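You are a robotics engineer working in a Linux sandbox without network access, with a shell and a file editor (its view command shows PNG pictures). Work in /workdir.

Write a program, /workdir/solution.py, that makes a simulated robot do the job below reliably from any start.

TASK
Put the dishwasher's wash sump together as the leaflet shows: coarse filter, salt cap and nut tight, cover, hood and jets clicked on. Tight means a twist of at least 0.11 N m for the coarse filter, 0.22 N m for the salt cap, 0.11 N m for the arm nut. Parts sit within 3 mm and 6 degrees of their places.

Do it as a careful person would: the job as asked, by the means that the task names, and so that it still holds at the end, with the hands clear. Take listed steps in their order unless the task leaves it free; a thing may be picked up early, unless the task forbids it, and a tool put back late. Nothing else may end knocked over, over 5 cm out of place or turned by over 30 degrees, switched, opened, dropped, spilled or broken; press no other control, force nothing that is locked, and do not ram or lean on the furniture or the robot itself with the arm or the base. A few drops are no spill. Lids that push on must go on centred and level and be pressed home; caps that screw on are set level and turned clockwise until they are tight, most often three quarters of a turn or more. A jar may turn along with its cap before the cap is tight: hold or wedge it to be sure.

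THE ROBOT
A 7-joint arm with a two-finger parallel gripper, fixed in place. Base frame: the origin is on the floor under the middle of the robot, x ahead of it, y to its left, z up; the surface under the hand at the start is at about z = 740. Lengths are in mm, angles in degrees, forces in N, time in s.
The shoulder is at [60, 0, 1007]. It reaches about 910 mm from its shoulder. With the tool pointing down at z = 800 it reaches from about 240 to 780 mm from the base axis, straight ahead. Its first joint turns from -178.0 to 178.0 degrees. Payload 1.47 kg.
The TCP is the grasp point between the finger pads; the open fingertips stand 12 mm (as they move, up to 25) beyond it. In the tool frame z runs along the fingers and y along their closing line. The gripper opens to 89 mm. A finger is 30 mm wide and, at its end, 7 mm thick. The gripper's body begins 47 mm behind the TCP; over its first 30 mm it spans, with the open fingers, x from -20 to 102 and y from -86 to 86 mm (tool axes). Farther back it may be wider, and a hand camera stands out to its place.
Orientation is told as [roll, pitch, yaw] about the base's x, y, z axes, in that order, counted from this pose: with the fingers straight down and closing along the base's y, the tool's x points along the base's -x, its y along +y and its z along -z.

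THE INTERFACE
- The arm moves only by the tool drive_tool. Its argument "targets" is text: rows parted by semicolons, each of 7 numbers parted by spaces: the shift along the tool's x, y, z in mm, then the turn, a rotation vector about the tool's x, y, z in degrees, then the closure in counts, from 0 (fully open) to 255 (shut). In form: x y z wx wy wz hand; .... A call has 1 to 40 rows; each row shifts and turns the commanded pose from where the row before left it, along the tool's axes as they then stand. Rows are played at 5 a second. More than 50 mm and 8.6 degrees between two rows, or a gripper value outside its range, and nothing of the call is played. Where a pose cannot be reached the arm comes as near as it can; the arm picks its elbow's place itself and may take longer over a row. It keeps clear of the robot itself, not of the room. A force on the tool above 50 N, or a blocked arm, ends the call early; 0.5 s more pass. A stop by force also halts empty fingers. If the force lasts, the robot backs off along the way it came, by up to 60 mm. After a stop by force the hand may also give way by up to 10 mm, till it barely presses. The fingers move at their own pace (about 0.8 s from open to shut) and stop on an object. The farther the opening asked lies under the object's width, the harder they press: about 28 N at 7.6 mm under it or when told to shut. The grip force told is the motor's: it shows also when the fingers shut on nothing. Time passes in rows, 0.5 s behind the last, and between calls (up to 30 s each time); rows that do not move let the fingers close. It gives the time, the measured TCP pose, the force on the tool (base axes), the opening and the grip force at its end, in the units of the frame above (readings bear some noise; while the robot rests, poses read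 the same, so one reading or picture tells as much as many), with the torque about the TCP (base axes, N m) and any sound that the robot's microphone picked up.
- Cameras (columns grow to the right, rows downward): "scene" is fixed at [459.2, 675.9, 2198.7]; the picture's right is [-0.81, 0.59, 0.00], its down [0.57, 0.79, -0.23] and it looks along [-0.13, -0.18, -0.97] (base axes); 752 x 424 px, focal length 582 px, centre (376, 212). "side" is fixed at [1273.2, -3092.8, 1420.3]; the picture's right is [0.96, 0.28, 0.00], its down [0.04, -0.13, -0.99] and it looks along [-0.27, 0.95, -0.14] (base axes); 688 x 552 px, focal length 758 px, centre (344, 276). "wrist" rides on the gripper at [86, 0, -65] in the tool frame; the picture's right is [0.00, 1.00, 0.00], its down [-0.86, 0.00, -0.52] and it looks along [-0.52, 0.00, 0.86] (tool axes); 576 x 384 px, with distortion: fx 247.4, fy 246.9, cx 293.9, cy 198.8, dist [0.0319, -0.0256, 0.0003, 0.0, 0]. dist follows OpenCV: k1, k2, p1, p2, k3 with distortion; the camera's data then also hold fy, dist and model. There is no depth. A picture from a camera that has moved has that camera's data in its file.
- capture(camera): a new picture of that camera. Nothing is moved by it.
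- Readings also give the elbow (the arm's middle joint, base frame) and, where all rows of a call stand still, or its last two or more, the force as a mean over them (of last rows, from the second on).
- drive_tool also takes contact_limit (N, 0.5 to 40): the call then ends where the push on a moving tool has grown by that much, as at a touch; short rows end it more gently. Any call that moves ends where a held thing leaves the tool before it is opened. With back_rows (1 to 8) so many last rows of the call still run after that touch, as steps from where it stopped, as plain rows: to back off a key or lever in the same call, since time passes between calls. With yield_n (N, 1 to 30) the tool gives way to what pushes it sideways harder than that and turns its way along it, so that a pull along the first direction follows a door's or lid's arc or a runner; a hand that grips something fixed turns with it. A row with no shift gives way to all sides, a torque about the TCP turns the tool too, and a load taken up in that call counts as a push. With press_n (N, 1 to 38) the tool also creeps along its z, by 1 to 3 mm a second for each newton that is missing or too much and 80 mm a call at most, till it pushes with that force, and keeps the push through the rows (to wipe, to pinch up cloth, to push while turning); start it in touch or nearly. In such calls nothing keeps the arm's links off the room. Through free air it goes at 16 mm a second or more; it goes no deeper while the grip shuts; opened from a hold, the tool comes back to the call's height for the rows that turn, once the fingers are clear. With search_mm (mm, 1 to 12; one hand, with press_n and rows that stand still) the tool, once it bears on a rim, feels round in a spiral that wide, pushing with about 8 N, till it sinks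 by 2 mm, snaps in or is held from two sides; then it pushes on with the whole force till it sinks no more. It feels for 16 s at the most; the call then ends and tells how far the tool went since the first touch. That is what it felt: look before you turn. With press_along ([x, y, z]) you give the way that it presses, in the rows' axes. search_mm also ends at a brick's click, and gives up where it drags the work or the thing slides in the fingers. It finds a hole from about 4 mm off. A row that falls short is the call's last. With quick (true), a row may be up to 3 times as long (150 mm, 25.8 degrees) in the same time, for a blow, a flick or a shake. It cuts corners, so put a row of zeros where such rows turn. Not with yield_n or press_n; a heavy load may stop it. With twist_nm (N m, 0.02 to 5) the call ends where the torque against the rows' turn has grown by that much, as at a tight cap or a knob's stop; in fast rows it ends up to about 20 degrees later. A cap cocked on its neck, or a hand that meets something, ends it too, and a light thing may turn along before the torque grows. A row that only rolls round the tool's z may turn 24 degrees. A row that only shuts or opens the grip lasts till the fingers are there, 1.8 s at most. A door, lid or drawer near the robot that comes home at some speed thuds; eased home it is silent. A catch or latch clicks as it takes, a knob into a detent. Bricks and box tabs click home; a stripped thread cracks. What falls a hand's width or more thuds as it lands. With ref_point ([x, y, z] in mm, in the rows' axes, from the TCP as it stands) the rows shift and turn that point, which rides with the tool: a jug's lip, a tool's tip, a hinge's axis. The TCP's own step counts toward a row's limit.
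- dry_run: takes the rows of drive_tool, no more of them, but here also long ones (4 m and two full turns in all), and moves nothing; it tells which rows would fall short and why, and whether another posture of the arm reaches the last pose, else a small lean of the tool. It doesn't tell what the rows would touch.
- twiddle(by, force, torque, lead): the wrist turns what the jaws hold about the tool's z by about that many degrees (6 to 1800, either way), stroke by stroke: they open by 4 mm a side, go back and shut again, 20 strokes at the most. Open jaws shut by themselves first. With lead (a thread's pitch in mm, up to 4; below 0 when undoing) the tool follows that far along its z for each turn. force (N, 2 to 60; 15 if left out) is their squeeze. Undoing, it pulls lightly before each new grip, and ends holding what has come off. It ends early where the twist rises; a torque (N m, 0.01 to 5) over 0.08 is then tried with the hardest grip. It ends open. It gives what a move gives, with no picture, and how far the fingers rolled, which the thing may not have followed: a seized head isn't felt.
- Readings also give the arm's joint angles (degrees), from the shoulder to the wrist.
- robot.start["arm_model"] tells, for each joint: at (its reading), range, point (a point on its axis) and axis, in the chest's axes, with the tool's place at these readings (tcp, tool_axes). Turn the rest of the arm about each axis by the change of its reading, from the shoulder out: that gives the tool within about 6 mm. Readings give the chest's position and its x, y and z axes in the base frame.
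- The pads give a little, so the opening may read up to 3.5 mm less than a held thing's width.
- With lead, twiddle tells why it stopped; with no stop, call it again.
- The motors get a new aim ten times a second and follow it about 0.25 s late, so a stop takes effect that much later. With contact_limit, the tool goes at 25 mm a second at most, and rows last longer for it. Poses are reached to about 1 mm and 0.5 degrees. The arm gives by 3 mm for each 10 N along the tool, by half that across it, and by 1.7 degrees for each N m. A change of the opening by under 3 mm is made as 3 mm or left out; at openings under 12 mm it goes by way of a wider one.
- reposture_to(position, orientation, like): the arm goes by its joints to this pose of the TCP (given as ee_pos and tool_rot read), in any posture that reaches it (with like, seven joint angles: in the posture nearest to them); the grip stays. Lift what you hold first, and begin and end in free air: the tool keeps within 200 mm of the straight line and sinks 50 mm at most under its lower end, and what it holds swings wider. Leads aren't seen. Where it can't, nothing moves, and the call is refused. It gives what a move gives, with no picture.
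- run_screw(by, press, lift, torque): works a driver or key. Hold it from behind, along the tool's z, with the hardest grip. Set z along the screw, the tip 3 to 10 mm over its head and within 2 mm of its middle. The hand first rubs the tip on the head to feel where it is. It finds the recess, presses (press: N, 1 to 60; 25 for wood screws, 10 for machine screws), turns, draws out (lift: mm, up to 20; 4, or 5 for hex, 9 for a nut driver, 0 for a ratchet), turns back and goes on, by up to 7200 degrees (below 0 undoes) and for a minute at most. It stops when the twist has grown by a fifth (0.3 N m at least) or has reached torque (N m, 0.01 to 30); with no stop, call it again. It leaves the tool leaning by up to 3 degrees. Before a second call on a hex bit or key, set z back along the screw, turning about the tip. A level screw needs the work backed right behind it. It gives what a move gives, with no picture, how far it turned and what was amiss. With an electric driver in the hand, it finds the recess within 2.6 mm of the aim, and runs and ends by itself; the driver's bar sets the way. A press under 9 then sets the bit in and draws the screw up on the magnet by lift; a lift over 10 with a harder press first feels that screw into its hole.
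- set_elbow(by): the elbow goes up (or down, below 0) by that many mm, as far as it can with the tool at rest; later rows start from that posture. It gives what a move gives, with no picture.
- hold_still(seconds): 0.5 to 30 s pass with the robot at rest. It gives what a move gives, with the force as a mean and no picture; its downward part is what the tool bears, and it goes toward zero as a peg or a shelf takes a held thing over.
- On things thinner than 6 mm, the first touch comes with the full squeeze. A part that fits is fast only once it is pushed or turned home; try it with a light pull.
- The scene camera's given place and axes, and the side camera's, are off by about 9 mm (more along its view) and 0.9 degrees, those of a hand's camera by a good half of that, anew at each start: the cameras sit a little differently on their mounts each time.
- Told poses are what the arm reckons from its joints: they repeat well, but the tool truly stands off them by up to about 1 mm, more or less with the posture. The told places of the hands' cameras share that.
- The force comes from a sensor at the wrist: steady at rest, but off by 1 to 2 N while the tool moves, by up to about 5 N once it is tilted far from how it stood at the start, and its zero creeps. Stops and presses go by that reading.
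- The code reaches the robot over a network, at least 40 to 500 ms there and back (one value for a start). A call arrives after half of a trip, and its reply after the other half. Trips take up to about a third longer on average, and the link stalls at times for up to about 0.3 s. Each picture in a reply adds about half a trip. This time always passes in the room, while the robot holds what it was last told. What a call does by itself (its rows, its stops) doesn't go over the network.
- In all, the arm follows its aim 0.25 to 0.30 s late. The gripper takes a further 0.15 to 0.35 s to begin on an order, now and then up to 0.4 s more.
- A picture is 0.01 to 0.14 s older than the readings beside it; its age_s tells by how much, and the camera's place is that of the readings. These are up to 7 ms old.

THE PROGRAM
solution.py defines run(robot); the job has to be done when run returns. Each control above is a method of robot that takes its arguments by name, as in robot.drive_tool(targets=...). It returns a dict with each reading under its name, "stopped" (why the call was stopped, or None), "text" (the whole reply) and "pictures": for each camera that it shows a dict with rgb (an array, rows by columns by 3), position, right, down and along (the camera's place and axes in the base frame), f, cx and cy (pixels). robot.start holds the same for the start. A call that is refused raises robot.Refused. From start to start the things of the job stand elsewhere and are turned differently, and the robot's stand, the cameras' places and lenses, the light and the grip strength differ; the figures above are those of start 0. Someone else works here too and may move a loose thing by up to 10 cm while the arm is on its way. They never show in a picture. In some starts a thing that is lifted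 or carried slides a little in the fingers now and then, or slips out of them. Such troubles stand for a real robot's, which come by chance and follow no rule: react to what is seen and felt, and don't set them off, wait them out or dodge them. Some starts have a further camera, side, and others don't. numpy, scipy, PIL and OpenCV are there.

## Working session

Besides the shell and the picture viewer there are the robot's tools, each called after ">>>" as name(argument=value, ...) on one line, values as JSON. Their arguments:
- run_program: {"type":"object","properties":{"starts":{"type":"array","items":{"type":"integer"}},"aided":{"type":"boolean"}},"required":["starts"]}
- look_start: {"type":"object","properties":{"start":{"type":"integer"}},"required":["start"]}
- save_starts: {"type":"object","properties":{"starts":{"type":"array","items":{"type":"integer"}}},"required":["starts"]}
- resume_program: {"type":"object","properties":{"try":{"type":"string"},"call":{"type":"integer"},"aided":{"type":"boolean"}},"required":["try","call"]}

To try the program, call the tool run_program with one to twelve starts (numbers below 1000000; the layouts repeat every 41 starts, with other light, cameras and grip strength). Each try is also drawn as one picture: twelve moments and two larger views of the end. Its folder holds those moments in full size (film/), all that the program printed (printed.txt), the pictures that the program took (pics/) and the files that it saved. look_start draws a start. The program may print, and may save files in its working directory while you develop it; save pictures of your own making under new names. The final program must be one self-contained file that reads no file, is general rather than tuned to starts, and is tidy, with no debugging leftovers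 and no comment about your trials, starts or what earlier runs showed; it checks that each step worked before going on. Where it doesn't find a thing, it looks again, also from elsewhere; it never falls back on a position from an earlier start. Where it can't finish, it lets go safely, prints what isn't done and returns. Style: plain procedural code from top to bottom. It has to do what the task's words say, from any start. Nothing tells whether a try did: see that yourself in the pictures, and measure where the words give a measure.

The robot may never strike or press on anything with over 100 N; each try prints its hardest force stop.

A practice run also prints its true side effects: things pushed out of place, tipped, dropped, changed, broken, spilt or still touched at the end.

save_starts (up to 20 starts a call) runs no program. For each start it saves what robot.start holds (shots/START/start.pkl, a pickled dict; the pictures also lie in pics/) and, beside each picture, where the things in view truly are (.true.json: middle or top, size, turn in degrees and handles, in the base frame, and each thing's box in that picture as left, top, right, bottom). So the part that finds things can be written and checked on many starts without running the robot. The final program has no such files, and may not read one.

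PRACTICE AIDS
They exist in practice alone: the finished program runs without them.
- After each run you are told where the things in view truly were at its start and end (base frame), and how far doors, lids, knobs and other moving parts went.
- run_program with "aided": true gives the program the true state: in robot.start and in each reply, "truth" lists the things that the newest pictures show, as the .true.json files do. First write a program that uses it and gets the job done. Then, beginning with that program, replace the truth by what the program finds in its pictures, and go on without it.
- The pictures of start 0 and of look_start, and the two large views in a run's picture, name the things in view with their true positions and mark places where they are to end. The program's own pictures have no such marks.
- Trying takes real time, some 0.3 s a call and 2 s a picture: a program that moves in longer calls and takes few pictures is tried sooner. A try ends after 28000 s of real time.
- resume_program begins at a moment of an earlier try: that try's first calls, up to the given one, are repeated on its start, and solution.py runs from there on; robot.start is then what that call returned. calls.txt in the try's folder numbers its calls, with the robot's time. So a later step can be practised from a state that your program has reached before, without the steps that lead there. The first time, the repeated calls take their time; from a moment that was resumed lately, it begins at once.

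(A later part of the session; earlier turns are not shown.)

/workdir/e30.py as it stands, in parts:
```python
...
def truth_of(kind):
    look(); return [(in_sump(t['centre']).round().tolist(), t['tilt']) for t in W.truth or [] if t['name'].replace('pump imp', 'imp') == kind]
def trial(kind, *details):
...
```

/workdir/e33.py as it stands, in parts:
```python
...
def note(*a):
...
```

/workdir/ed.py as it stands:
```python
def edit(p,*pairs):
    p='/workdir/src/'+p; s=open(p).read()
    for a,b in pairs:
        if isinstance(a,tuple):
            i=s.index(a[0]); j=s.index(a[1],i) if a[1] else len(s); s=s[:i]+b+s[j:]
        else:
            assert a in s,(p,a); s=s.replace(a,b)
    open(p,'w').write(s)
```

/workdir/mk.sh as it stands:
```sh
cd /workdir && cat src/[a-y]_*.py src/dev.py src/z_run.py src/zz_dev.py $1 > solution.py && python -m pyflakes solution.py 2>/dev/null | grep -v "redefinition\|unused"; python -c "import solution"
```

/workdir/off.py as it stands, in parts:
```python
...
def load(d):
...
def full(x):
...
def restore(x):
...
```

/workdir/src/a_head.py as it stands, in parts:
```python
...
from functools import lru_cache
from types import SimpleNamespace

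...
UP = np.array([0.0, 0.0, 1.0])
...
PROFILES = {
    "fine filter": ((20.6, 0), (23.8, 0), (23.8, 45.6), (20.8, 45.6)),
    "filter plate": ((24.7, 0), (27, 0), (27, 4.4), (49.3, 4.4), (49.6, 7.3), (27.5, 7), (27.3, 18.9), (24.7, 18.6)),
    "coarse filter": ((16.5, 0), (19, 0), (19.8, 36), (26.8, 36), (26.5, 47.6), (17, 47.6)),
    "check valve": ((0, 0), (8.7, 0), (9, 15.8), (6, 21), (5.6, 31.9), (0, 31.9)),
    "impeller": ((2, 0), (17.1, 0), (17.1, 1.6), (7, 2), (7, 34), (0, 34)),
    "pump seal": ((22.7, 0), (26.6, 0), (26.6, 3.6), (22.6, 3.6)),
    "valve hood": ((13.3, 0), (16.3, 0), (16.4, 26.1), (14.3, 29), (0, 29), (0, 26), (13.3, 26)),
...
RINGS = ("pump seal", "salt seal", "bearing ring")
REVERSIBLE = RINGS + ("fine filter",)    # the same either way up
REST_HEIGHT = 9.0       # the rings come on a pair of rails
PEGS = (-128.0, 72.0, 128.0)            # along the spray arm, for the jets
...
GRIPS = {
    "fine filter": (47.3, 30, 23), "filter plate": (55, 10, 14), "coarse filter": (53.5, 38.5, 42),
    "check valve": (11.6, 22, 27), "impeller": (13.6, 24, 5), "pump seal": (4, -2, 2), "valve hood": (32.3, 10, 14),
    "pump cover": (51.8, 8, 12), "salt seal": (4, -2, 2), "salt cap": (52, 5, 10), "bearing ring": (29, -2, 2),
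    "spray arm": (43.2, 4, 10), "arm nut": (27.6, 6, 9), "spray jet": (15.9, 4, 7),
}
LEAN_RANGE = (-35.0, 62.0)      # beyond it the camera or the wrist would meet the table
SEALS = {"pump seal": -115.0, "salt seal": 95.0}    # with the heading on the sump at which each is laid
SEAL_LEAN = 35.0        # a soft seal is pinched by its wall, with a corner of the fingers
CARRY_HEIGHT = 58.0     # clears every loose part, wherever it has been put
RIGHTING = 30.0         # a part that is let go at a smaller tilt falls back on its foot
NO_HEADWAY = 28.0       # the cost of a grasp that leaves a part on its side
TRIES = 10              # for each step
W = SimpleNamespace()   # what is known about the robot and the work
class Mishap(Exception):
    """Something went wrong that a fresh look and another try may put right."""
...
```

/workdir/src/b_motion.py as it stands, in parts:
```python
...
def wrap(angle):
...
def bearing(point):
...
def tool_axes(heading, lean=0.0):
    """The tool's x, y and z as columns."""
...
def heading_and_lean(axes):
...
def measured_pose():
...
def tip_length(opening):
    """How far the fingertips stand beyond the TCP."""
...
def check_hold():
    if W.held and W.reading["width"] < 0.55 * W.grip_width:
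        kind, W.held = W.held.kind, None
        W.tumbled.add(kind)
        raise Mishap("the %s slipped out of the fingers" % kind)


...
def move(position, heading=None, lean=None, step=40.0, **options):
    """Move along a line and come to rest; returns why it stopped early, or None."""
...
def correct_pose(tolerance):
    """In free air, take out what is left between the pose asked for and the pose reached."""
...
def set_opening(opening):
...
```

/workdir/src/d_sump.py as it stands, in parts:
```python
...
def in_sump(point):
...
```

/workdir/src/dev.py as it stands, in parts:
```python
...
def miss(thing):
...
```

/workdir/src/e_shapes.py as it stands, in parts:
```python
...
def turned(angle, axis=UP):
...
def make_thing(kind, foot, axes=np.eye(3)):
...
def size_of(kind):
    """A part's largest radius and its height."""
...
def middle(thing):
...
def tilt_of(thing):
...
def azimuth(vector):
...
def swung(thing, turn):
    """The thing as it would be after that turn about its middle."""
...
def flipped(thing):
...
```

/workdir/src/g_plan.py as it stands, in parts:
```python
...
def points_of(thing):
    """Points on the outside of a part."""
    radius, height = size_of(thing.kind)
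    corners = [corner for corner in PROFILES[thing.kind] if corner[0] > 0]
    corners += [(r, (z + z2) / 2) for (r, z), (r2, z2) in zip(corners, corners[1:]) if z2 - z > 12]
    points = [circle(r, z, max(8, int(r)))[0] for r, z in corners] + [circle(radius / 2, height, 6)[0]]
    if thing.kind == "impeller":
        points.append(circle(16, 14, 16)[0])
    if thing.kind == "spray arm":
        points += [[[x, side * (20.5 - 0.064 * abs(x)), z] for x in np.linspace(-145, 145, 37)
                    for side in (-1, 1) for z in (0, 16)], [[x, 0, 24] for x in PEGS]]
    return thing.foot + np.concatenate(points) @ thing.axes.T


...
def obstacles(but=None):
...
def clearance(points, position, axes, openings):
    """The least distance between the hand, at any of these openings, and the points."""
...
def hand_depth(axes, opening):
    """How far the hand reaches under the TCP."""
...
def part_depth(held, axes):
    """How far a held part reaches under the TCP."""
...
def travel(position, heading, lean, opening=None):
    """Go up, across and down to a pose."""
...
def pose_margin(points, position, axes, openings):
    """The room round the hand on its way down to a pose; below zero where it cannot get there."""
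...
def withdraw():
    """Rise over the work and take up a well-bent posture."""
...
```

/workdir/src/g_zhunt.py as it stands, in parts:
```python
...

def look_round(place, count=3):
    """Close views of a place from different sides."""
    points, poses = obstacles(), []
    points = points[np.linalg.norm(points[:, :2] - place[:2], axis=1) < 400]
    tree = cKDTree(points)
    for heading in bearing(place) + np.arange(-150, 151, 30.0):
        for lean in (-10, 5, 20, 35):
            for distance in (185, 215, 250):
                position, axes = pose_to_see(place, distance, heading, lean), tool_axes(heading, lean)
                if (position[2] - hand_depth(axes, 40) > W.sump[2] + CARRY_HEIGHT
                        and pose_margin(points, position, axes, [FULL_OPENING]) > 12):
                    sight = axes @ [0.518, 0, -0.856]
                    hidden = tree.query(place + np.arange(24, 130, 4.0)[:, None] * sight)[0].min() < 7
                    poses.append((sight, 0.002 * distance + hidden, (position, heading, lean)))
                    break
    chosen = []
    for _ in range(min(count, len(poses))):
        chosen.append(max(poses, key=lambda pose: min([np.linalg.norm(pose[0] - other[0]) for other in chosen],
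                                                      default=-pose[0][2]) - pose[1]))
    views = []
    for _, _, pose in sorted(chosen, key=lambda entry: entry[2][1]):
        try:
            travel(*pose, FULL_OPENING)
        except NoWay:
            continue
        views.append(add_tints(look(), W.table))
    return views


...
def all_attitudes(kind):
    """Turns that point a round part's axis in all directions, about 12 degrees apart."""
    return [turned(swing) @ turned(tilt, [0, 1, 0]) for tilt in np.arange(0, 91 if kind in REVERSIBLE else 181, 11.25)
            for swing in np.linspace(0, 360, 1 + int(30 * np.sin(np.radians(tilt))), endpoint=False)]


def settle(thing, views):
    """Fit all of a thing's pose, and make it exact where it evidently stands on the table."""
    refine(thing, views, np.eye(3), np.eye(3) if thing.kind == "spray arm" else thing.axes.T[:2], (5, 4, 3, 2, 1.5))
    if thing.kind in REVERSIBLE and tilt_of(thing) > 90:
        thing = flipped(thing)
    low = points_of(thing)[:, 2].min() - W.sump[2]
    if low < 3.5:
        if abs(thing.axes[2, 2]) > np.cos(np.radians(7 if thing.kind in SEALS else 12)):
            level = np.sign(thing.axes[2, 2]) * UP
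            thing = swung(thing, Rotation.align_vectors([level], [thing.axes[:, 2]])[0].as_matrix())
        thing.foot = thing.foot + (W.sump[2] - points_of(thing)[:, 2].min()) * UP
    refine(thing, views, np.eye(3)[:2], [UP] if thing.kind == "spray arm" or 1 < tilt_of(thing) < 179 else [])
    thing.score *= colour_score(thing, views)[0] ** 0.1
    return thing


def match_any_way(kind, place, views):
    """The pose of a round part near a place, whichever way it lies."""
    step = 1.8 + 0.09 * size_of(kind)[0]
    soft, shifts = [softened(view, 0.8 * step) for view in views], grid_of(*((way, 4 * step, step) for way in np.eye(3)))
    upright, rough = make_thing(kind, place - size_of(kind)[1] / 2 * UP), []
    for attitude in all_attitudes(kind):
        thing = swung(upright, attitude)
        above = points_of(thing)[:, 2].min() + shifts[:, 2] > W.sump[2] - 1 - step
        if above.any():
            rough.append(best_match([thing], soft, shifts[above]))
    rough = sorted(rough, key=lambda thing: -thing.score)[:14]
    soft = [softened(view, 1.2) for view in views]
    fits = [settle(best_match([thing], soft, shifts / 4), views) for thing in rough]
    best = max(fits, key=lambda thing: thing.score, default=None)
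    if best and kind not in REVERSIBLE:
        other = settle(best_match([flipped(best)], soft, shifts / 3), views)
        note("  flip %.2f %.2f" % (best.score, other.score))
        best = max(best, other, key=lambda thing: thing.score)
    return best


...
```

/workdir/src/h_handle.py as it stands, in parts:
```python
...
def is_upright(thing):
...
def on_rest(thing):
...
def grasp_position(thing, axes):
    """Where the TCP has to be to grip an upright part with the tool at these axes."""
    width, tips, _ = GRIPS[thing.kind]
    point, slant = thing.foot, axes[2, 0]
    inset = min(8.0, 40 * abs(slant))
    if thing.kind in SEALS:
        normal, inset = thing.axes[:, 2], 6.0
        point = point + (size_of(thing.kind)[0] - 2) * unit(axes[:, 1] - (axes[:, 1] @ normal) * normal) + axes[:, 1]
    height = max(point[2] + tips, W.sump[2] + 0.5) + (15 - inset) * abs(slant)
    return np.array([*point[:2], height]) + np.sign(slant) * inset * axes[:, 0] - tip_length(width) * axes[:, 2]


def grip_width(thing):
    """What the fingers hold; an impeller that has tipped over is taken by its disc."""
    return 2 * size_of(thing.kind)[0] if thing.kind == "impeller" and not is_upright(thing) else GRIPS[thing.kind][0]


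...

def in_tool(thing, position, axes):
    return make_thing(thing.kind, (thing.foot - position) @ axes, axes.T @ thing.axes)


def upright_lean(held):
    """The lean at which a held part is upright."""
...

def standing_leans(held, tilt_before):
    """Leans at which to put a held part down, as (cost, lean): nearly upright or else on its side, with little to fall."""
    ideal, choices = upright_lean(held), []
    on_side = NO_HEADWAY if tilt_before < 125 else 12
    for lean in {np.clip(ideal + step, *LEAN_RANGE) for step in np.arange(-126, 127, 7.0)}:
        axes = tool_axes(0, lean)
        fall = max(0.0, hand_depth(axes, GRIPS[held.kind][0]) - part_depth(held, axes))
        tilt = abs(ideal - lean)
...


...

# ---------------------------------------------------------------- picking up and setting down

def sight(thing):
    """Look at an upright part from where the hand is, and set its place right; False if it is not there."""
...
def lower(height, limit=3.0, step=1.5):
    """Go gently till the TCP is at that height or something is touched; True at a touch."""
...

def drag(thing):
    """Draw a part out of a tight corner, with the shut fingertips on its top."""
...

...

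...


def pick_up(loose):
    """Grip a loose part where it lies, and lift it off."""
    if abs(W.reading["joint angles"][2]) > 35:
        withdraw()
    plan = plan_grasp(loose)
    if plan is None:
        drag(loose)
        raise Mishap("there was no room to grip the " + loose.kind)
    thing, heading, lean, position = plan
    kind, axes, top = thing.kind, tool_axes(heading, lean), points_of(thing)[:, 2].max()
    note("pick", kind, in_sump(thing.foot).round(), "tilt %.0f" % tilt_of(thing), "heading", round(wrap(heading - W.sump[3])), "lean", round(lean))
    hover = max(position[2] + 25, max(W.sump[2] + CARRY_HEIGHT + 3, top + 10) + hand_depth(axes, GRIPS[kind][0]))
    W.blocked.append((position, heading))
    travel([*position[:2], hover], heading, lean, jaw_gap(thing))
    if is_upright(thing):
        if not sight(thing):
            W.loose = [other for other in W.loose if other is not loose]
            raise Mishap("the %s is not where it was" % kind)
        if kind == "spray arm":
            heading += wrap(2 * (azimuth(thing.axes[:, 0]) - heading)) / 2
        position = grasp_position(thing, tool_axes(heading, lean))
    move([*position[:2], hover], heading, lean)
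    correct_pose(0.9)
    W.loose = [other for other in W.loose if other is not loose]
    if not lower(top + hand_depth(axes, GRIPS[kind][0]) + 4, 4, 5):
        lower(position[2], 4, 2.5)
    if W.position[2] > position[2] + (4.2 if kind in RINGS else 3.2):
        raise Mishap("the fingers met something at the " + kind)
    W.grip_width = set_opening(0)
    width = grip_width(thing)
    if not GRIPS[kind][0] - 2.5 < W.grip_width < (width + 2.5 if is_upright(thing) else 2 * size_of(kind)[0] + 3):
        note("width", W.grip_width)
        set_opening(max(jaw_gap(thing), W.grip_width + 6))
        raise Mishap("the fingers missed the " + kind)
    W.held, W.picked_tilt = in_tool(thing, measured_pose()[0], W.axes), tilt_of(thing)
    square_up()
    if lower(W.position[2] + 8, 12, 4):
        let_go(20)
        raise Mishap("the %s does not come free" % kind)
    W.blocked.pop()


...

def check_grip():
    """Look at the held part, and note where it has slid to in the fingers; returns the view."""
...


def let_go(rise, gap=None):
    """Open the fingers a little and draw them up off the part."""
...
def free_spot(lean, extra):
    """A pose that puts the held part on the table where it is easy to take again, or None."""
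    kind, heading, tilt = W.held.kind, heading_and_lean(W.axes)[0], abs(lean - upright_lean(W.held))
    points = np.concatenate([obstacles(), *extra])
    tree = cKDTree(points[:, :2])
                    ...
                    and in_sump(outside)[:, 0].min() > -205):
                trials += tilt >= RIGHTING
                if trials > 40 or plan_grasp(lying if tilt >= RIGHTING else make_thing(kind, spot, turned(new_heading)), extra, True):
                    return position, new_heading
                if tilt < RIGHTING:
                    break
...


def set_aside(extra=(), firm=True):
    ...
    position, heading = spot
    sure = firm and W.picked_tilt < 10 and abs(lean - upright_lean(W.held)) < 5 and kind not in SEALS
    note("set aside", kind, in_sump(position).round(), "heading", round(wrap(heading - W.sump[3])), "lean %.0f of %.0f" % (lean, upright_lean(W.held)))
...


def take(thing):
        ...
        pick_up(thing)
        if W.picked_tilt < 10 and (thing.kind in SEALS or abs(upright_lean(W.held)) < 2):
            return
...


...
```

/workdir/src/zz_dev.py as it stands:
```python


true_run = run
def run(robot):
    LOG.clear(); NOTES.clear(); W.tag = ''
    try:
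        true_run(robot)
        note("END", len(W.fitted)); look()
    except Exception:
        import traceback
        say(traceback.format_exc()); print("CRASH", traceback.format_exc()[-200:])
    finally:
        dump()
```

```bash
cd /workdir; cp -r src old/src_033; cat > x2.py <<'E'
from ed import edit
edit('a_head.py',
 ('"pump seal": (4, -2, 2)', '"pump seal": (4, 0.5, 2)'), ('"salt seal": (4, -2, 2)', '"salt seal": (4, 0.5, 2)'), ('"bearing ring": (29, -2, 2)', '"bearing ring": (29, 0.5, 2)'),
 ("RIGHTING = 30.0         # a part that is let go at a smaller tilt falls back on its foot\n", ""),
 ('REST_HEIGHT =', 'ONE_WAY_UP = REVERSIBLE + ("filter plate",)     # not looked for upside down\nREST_HEIGHT ='))
edit('g_plan.py', ("""[(r, (z + z2) / 2) for (r, z), (r2, z2) in zip(corners, corners[1:]) if z2 - z > 12]""",
  """[((r + r2) / 2, (z + z2) / 2) for (r, z), (r2, z2) in zip(corners, corners[1:]) if max(r2 - r, z2 - z) > 12]"""))
edit('g_zhunt.py', ("91 if kind in REVERSIBLE else 181", "91 if kind in ONE_WAY_UP else 181"), ("if best and kind not in REVERSIBLE:", "if best and kind not in ONE_WAY_UP:"))
edit('b_motion.py', ("< 0.55 * W.grip_width:", "< min(0.55 * W.grip_width, 6):"))
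edit('h_handle.py',
 ("height = max(point[2] + tips, W.sump[2] + 0.5)", "height = max(point[2] + tips - 2.5 * on_rest(thing), W.sump[2] + 0.5)"),
 (("def grip_width(thing):", "def in_tool("), '''def make_grasp(cost, thing, heading, lean, position, width, play):
    """A way to grip a part that is that wide between the fingers, which go round it with that much play."""
    return SimpleNamespace(cost=cost, thing=thing, heading=heading, lean=lean, position=position, width=width, gap=width + play)


'''),
 (("def standing_leans(", "# ---------------------------------------------------------------- picking"), '''def tilt_at(held, lean):
    return np.degrees(np.arccos(np.clip(tool_axes(0, lean)[2] @ held.axes[:, 2], -1, 1)))


def righting_angle(kind):
    """A part that is let go at a smaller tilt falls back on its foot."""
    return min(32.0, 0.75 * np.degrees(np.arctan2(2 * PROFILES[kind][1][0], size_of(kind)[1])))


def standing_leans(held, tilt_before):
    """Leans at which to put a held part down, as (cost, lean): nearly upright or else on its side, with little to fall."""
    on_side, choices = NO_HEADWAY if tilt_before < 125 else 12, []
    for lean in set(np.clip(upright_lean(held) + np.arange(-224, 225, 7.0), *LEAN_RANGE)):
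        axes, tilt = tool_axes(0, lean), tilt_at(held, lean)
        fall = max(0.0, hand_depth(axes, GRIPS[held.kind][0]) - part_depth(held, axes))
        cost = tilt / 4 if tilt < righting_angle(held.kind) else on_side + abs(tilt - 90) / 3
        choices.append((cost + fall + abs(lean) / 100, lean))
    return sorted(choices)


def upright_grasps(thing, easy):
    """Ways to grip a part that stands upright."""
    headings, leans, play = bearing(thing.foot) + np.arange(-150, 151, 10.0), (0, 10, -10, 20, -20, 30, 38, 45), 11
    swing, weight = wrap(heading_and_lean(W.axes)[0] - bearing(W.position)), 1 / 120
    if thing.kind == "spray arm":
        headings = azimuth(thing.axes[:, 0]) + np.array([0, 180])
    if thing.kind in SEALS:
        leans, play, swing, weight = (SEAL_LEAN, -SEAL_LEAN, 20, -20, 50), 8.5, SEALS[thing.kind], 1 / 25
    return [make_grasp(weight * abs(wrap(heading - bearing(thing.foot)) - swing) + abs(lean - leans[0]) / 20
                       + (lean != leans[0]) * (20 if thing.kind in SEALS else 6),
                       thing, heading, lean, grasp_position(thing, tool_axes(heading, lean)), GRIPS[thing.kind][0], play)
            for lean in leans[:1 if easy else None] for heading in headings]


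def righting_grasps(thing):
    """Ways to grip a part that has tipped over, such that a change of the lean stands it up or helps to."""
    width, _, height = GRIPS[thing.kind]
    if thing.kind == "impeller":
        width = 2 * size_of(thing.kind)[0]
    headings = azimuth(thing.axes[:, 0 if thing.kind == "spray arm" else 2]) + np.array([0, 180])
    turns, weight = (0, -12, 12), 0.3
    if not (25 < tilt_of(thing) < 155 or thing.kind == "spray arm"):
        turns, weight = np.arange(-75, 91, 15), 0.2 * np.sin(np.radians(tilt_of(thing)))
    own, point, grasps = points_of(thing), thing.foot + height * thing.axes[:, 2], []
    for lean, heading, side, depth in product(np.linspace(*LEAN_RANGE, 15), headings, (-11, -6, 0, 6, 11), (3, 6, 10)):
        axes, offset = tool_axes(heading, lean), np.array([side, 0, tip_length(width) - depth])
        position = point - axes @ offset
        if (position[2] - hand_depth(axes, width) > W.sump[2] + 1
                and all(clearance(own, position + rise * UP, axes, [width + play]) > 0
                        for rise, play in ((0, 5), (0, 13), (10, 13), (20, 13)))):
            cost = abs(side) / 6 + (10 - depth) / 3 + standing_leans(in_tool(thing, position, axes), tilt_of(thing))[0][0]
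            grasps += [make_grasp(cost + weight * abs(turn), thing, heading + turn, lean,
                                  point - tool_axes(heading + turn, lean) @ offset, width, 15) for turn in turns]
    return grasps


def other_grasps(thing):
    """Ways to grip a tipped part across any of its widths, only to take it to where there is more room."""
    own, grasps = points_of(thing) - middle(thing), []
    for heading, lean, depth in product(bearing(thing.foot) + np.arange(-150, 151, 15.0), (0, -20, 20, 40, 55), (8, 3)):
        axes = tool_axes(heading, lean)
        across = own @ axes[:, 1]
        width = np.ptp(across)
        position = middle(thing) - axes @ [-np.clip(lean / 4, -10, 10), width / 2 - across.max(), tip_length(width) - depth]
        position[2] = max(position[2], W.sump[2] + 1.5 + hand_depth(axes, width))
        if width < 70:
            cost = NO_HEADWAY + abs(lean) / 20 + width / 4 + (8 - depth) / 2
            grasps.append(make_grasp(cost, thing, heading, lean, position, width, 10))
    return grasps


def plan_grasp(thing, extra=(), easy=False):
    """The best way to grip a part, or None where there is no room.

    An easy grasp is straight from above, or stands a tipped part up."""
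    points = np.concatenate([obstacles(but=thing), *extra])
    points = points[np.linalg.norm(points[:, :2] - thing.foot[:2], axis=1) < 400]
    if is_upright(thing):
        grasps = upright_grasps(thing, easy)
    else:
        grasps = righting_grasps(thing) + other_grasps(thing)
        if thing.kind in REVERSIBLE:
            grasps += righting_grasps(flipped(thing))
    best_value, best = -np.inf, None
    for grasp in sorted(grasps, key=lambda grasp: grasp.cost):
        if 13 - grasp.cost < best_value or (easy and grasp.cost > NO_HEADWAY):
            break
        room = pose_margin(points, grasp.position, tool_axes(grasp.heading, grasp.lean), (grasp.width, grasp.gap))
        failures = sum(np.linalg.norm(grasp.position - place) < 15 and abs(wrap(grasp.heading - way)) < 35
                       for place, way in W.blocked)
        value = min(room, 9) + 2 * min(room, 2) - grasp.cost - 8 * failures
        if room > (-2.6 if on_rest(thing) else 0.5) and value > best_value:
            best_value, best = value, grasp
    return best


'''),
 (("def drag(thing):", "def check_grip("), '''def pick_up(loose):
    """Grip a loose part where it lies, and lift it off."""
    if abs(W.reading["joint angles"][2]) > 35:
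        withdraw()
    grasp = plan_grasp(loose)
    if grasp is None:
        W.loose = [other for other in W.loose if other is not loose]
        raise Mishap("there is no room to grip the " + loose.kind)
    thing, heading, lean, position = grasp.thing, grasp.heading, grasp.lean, grasp.position
    kind, upright = thing.kind, is_upright(thing)
    touch = points_of(thing)[:, 2].max() + hand_depth(tool_axes(heading, lean), grasp.width)
    note("pick", kind, in_sump(thing.foot).round(), "tilt %.0f" % tilt_of(thing), "heading", round(wrap(heading - W.sump[3])), "lean", round(lean), "cost %.0f width %.0f" % (grasp.cost, grasp.width))
    hover = max(position[2] + 25, touch + 10, W.sump[2] + CARRY_HEIGHT + 3 + hand_depth(tool_axes(heading, lean), grasp.width))
    W.blocked.append((position, heading))
    travel([*position[:2], hover], heading, lean, grasp.gap)
    if upright:
        if not sight(thing):
            W.loose = [other for other in W.loose if other is not loose]
            raise Mishap("the %s is not where it was" % kind)
        if kind == "spray arm":
            heading += wrap(2 * (azimuth(thing.axes[:, 0]) - heading)) / 2
        position = grasp_position(thing, tool_axes(heading, lean))
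    move([*position[:2], hover], heading, lean)
    correct_pose(0.9)
    W.loose = [other for other in W.loose if other is not loose]
    if not lower(touch + 4, 4, 5):
        lower(position[2], 4, 2.5)
    if W.position[2] > position[2] + (4.2 if kind in RINGS or not upright else 3.2):
        raise Mishap("the fingers met something at the " + kind)
    W.grip_width = set_opening(0)
    least, most = (grasp.width, grasp.width) if upright else (min(GRIPS[kind][0], size_of(kind)[1]), grasp.gap - 5)
    if not least - 2.5 < W.grip_width < most + 2.5:
        note("width", W.grip_width)
        set_opening(max(grasp.gap, W.grip_width + 6))
        raise Mishap("the fingers missed the " + kind)
    W.held, W.picked_tilt = squared_up(in_tool(thing, measured_pose()[0], W.axes)), tilt_of(thing)
    if lower(W.position[2] + 8, 12, 4):
        let_go(20)
        raise Mishap("the %s does not come free" % kind)
    W.blocked.pop()


def squared_up(held):
    """A gripped part as the pads leave it: centred between them and square to them."""
    axis = held.axes[:, 2]
    if held.kind != "spray arm":
        square = axis * ([0, 1, 0] if abs(axis[1]) > 0.75 else [1, 0, 1])
        held = swung(held, Rotation.align_vectors([square], [axis])[0].as_matrix())
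    held.foot[1] -= middle(held)[1] + (size_of(held.kind)[0] - 2 if held.kind in SEALS else 0)
    return held


'''),
 ("""    kind, heading, tilt = W.held.kind, heading_and_lean(W.axes)[0], abs(lean - upright_lean(W.held))
""", """    kind, heading, tilt = W.held.kind, heading_and_lean(W.axes)[0], tilt_at(W.held, lean)
    stands = tilt < righting_angle(kind)
"""),
 ("trials += tilt >= RIGHTING", "trials += not stands"),
 ("plan_grasp(lying if tilt >= RIGHTING else make_thing(kind, spot, turned(new_heading)), extra, True)", "plan_grasp(make_thing(kind, spot, turned(new_heading)) if stands else lying, extra, True)"),
 ("if tilt < RIGHTING:", "if stands:"),
 ("W.picked_tilt < 10 and abs(lean - upright_lean(W.held)) < 5", "W.picked_tilt < 7 and tilt_at(W.held, lean) < 5"),
 ("W.picked_tilt < 10 and (thing.kind in SEALS or abs(upright_lean(W.held)) < 2):", "W.picked_tilt < 7 and tilt_at(W.held, SEAL_LEAN if thing.kind in SEALS else 0) < 2:"),
)
edit('a_head.py', ("from types import", "from itertools import product\nfrom types import"))
E
python x2.py; grep -n "RIGHTING\|grip_width(\|jaw_gap\|drag" src/*.py; cat > x3.py <<'E'
from off import *
def case(run,kind,pick=-1):
    L=load(run)
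    idx=[i for i,x in enumerate(L) if x.tag==kind+' look_round']
    xs=[L[i] for i in idx[-3:]]
    vs=[full(x) for x in xs]; restore(xs[-1]); W.blocked=[]
    c=np.array([t['centre'] for t in xs[-1].truth if t['name'].replace('pump imp','imp')==kind][0])
    t=match_any_way(kind,c,vs); t0=time.time(); g=plan_grasp(t)
    print(run,kind,in_sump(middle(t)).round(),round(tilt_of(t)),round(t.score,2),miss(t),g and (round(g.cost),round(wrap(g.heading-W.sump[3])),round(g.lean),round(g.width),round(g.position[2]-W.sump[2])),round(time.time()-t0,1))
for a in (('runs/033_start13','fine filter'),('runs/033_start1','fine filter'),('runs/033_start1','impeller'),('runs/033_start6','filter plate'),('runs/033_start9','pump seal'),('runs/033_start2','check valve')):
    try: case(*a)
    except Exception as e: print(a,repr(e))
E
timeout 400 python x3.py
```

```text
runs/033_start13 fine filter [203.  73.  24.] 90 0.74 TRUE[-0.4  1.2  0.1] t90 (43, 166, 0, 51, 44) 10.4
runs/033_start1 fine filter [164. 305.  25.] 88 0.76 TRUE[-0.2  0.4 -0.7] t90 (42, 58, 40, 48, 43) 7.9
runs/033_start1 impeller [114. 264.  15.] 114 0.56 TRUE[ 1.8  0.9 -1.7] t114 (39, 39, 20, 41, 31) 4.3
runs/033_start6 filter plate [-83. 155.   9.] 0 0.35 TRUE[1.  0.4 7.5] t10 (0, 58, 0, 55, 32) 0.0
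runs/033_start9 pump seal [-11. -56.  25.] 26 0.71 TRUE[1.1 0.3 0.1] t26 (24, -99, -35, 4, 61) 0.6
runs/033_start2 check valve [  52. -307.   16.] 0 0.58 TRUE[ 0.8 -1.3  0.1] t0 (0, 105, 0, 12, 47) 0.0
```

```bash
cd /workdir; cat > x2.py <<'E'
from ed import edit
edit('g_zhunt.py', ("if abs(thing.axes[2, 2]) > np.cos(np.radians(7 if thing.kind in SEALS else 12)):", "if np.hypot(*thing.axes[:2, 2]) * max(size_of(thing.kind)[0], 14) < 3.3:"))
E
python x2.py; sed -i "s/^for a in .*/for a in (('runs\/033_start6','filter plate'),):/" x3.py; timeout 400 python x3.py; sed -n 1,60p runs/033_start6/notes.txt | grep -n "plate" | cut -c1-150
```

```text
runs/033_start6 filter plate [-84. 155.  15.] 11 0.64 TRUE[2.  0.5 2.4] t10 (1, 46, 0, 55, 31) 2.9
25:[283] pick filter plate [-138.  197.    0.] tilt 0 heading 135 lean 0
26:[289] sight filter plate 0.68 TRUE[ 1.6 -0.2 -0.5] t0
27:[306] DROPPED filter plate [-28.  83. 101.]
28:[310] LOST the filter plate slipped out of the fingers
29:[349] missing ['filter plate'] {'fine filter', 'filter plate'}
34:[368] inspect filter plate [-80. 153.  17.] tilt 10 score 0.70 TRUE[ 1.2 -1.5  0.6] t11
35:[368] pick filter plate [-81. 152.   8.] tilt 10 heading 58 lean -21
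36:[387] LOST the fingers met something at the filter plate
37:[425] missing ['filter plate'] {'fine filter', 'filter plate'}
42:[444] inspect filter plate [-81. 153.  16.] tilt 166 score 0.56 TRUE[ 1.8 -1.   2.1] t11
43:[444] pick filter plate [-81. 155.  25.] tilt 166 heading -102 lean -14
44:[464] LOST the fingers met something at the filter plate
45:[502] missing ['filter plate'] {'fine filter', 'filter plate'}
50:[522] inspect filter plate [-81. 153.  16.] tilt 13 score 0.67 TRUE[ 1.8 -0.1  2.2] t11
51:[522] pick filter plate [-83. 152.   7.] tilt 13 heading 62 lean 34
52:[546] LOST the fingers met something at the filter plate
53:[585] missing ['filter plate'] {'fine filter', 'filter plate'}
58:[603] inspect filter plate [-81. 155.  18.] tilt 8 score 0.58 TRUE[ 2.7 -2.6 -0.4] t11
59:[603] pick filter plate [-82. 155.   9.] tilt 8 heading 175 lean -21
60:[624] LOST the fingers met something at the filter plate
```

```bash
cd /workdir; cat > x2.py <<'E'
from ed import edit
edit('g_plan.py', ("if max(r2 - r, z2 - z) > 12]", "if max(abs(r2 - r), z2 - z) > 12]"))
E
python x2.py; timeout 400 python x3.py; sed -i 's/^SALT, SHARE.*/SALT, SHARE, STEPS = 1, 0.7, STEPS[:6]/' e33.py; sh mk.sh e33.py
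```

```text
runs/033_start6 filter plate [-84. 155.  15.] 11 0.64 TRUE[2.  0.5 2.4] t10 (1, 46, -14, 55, 35) 2.0
```

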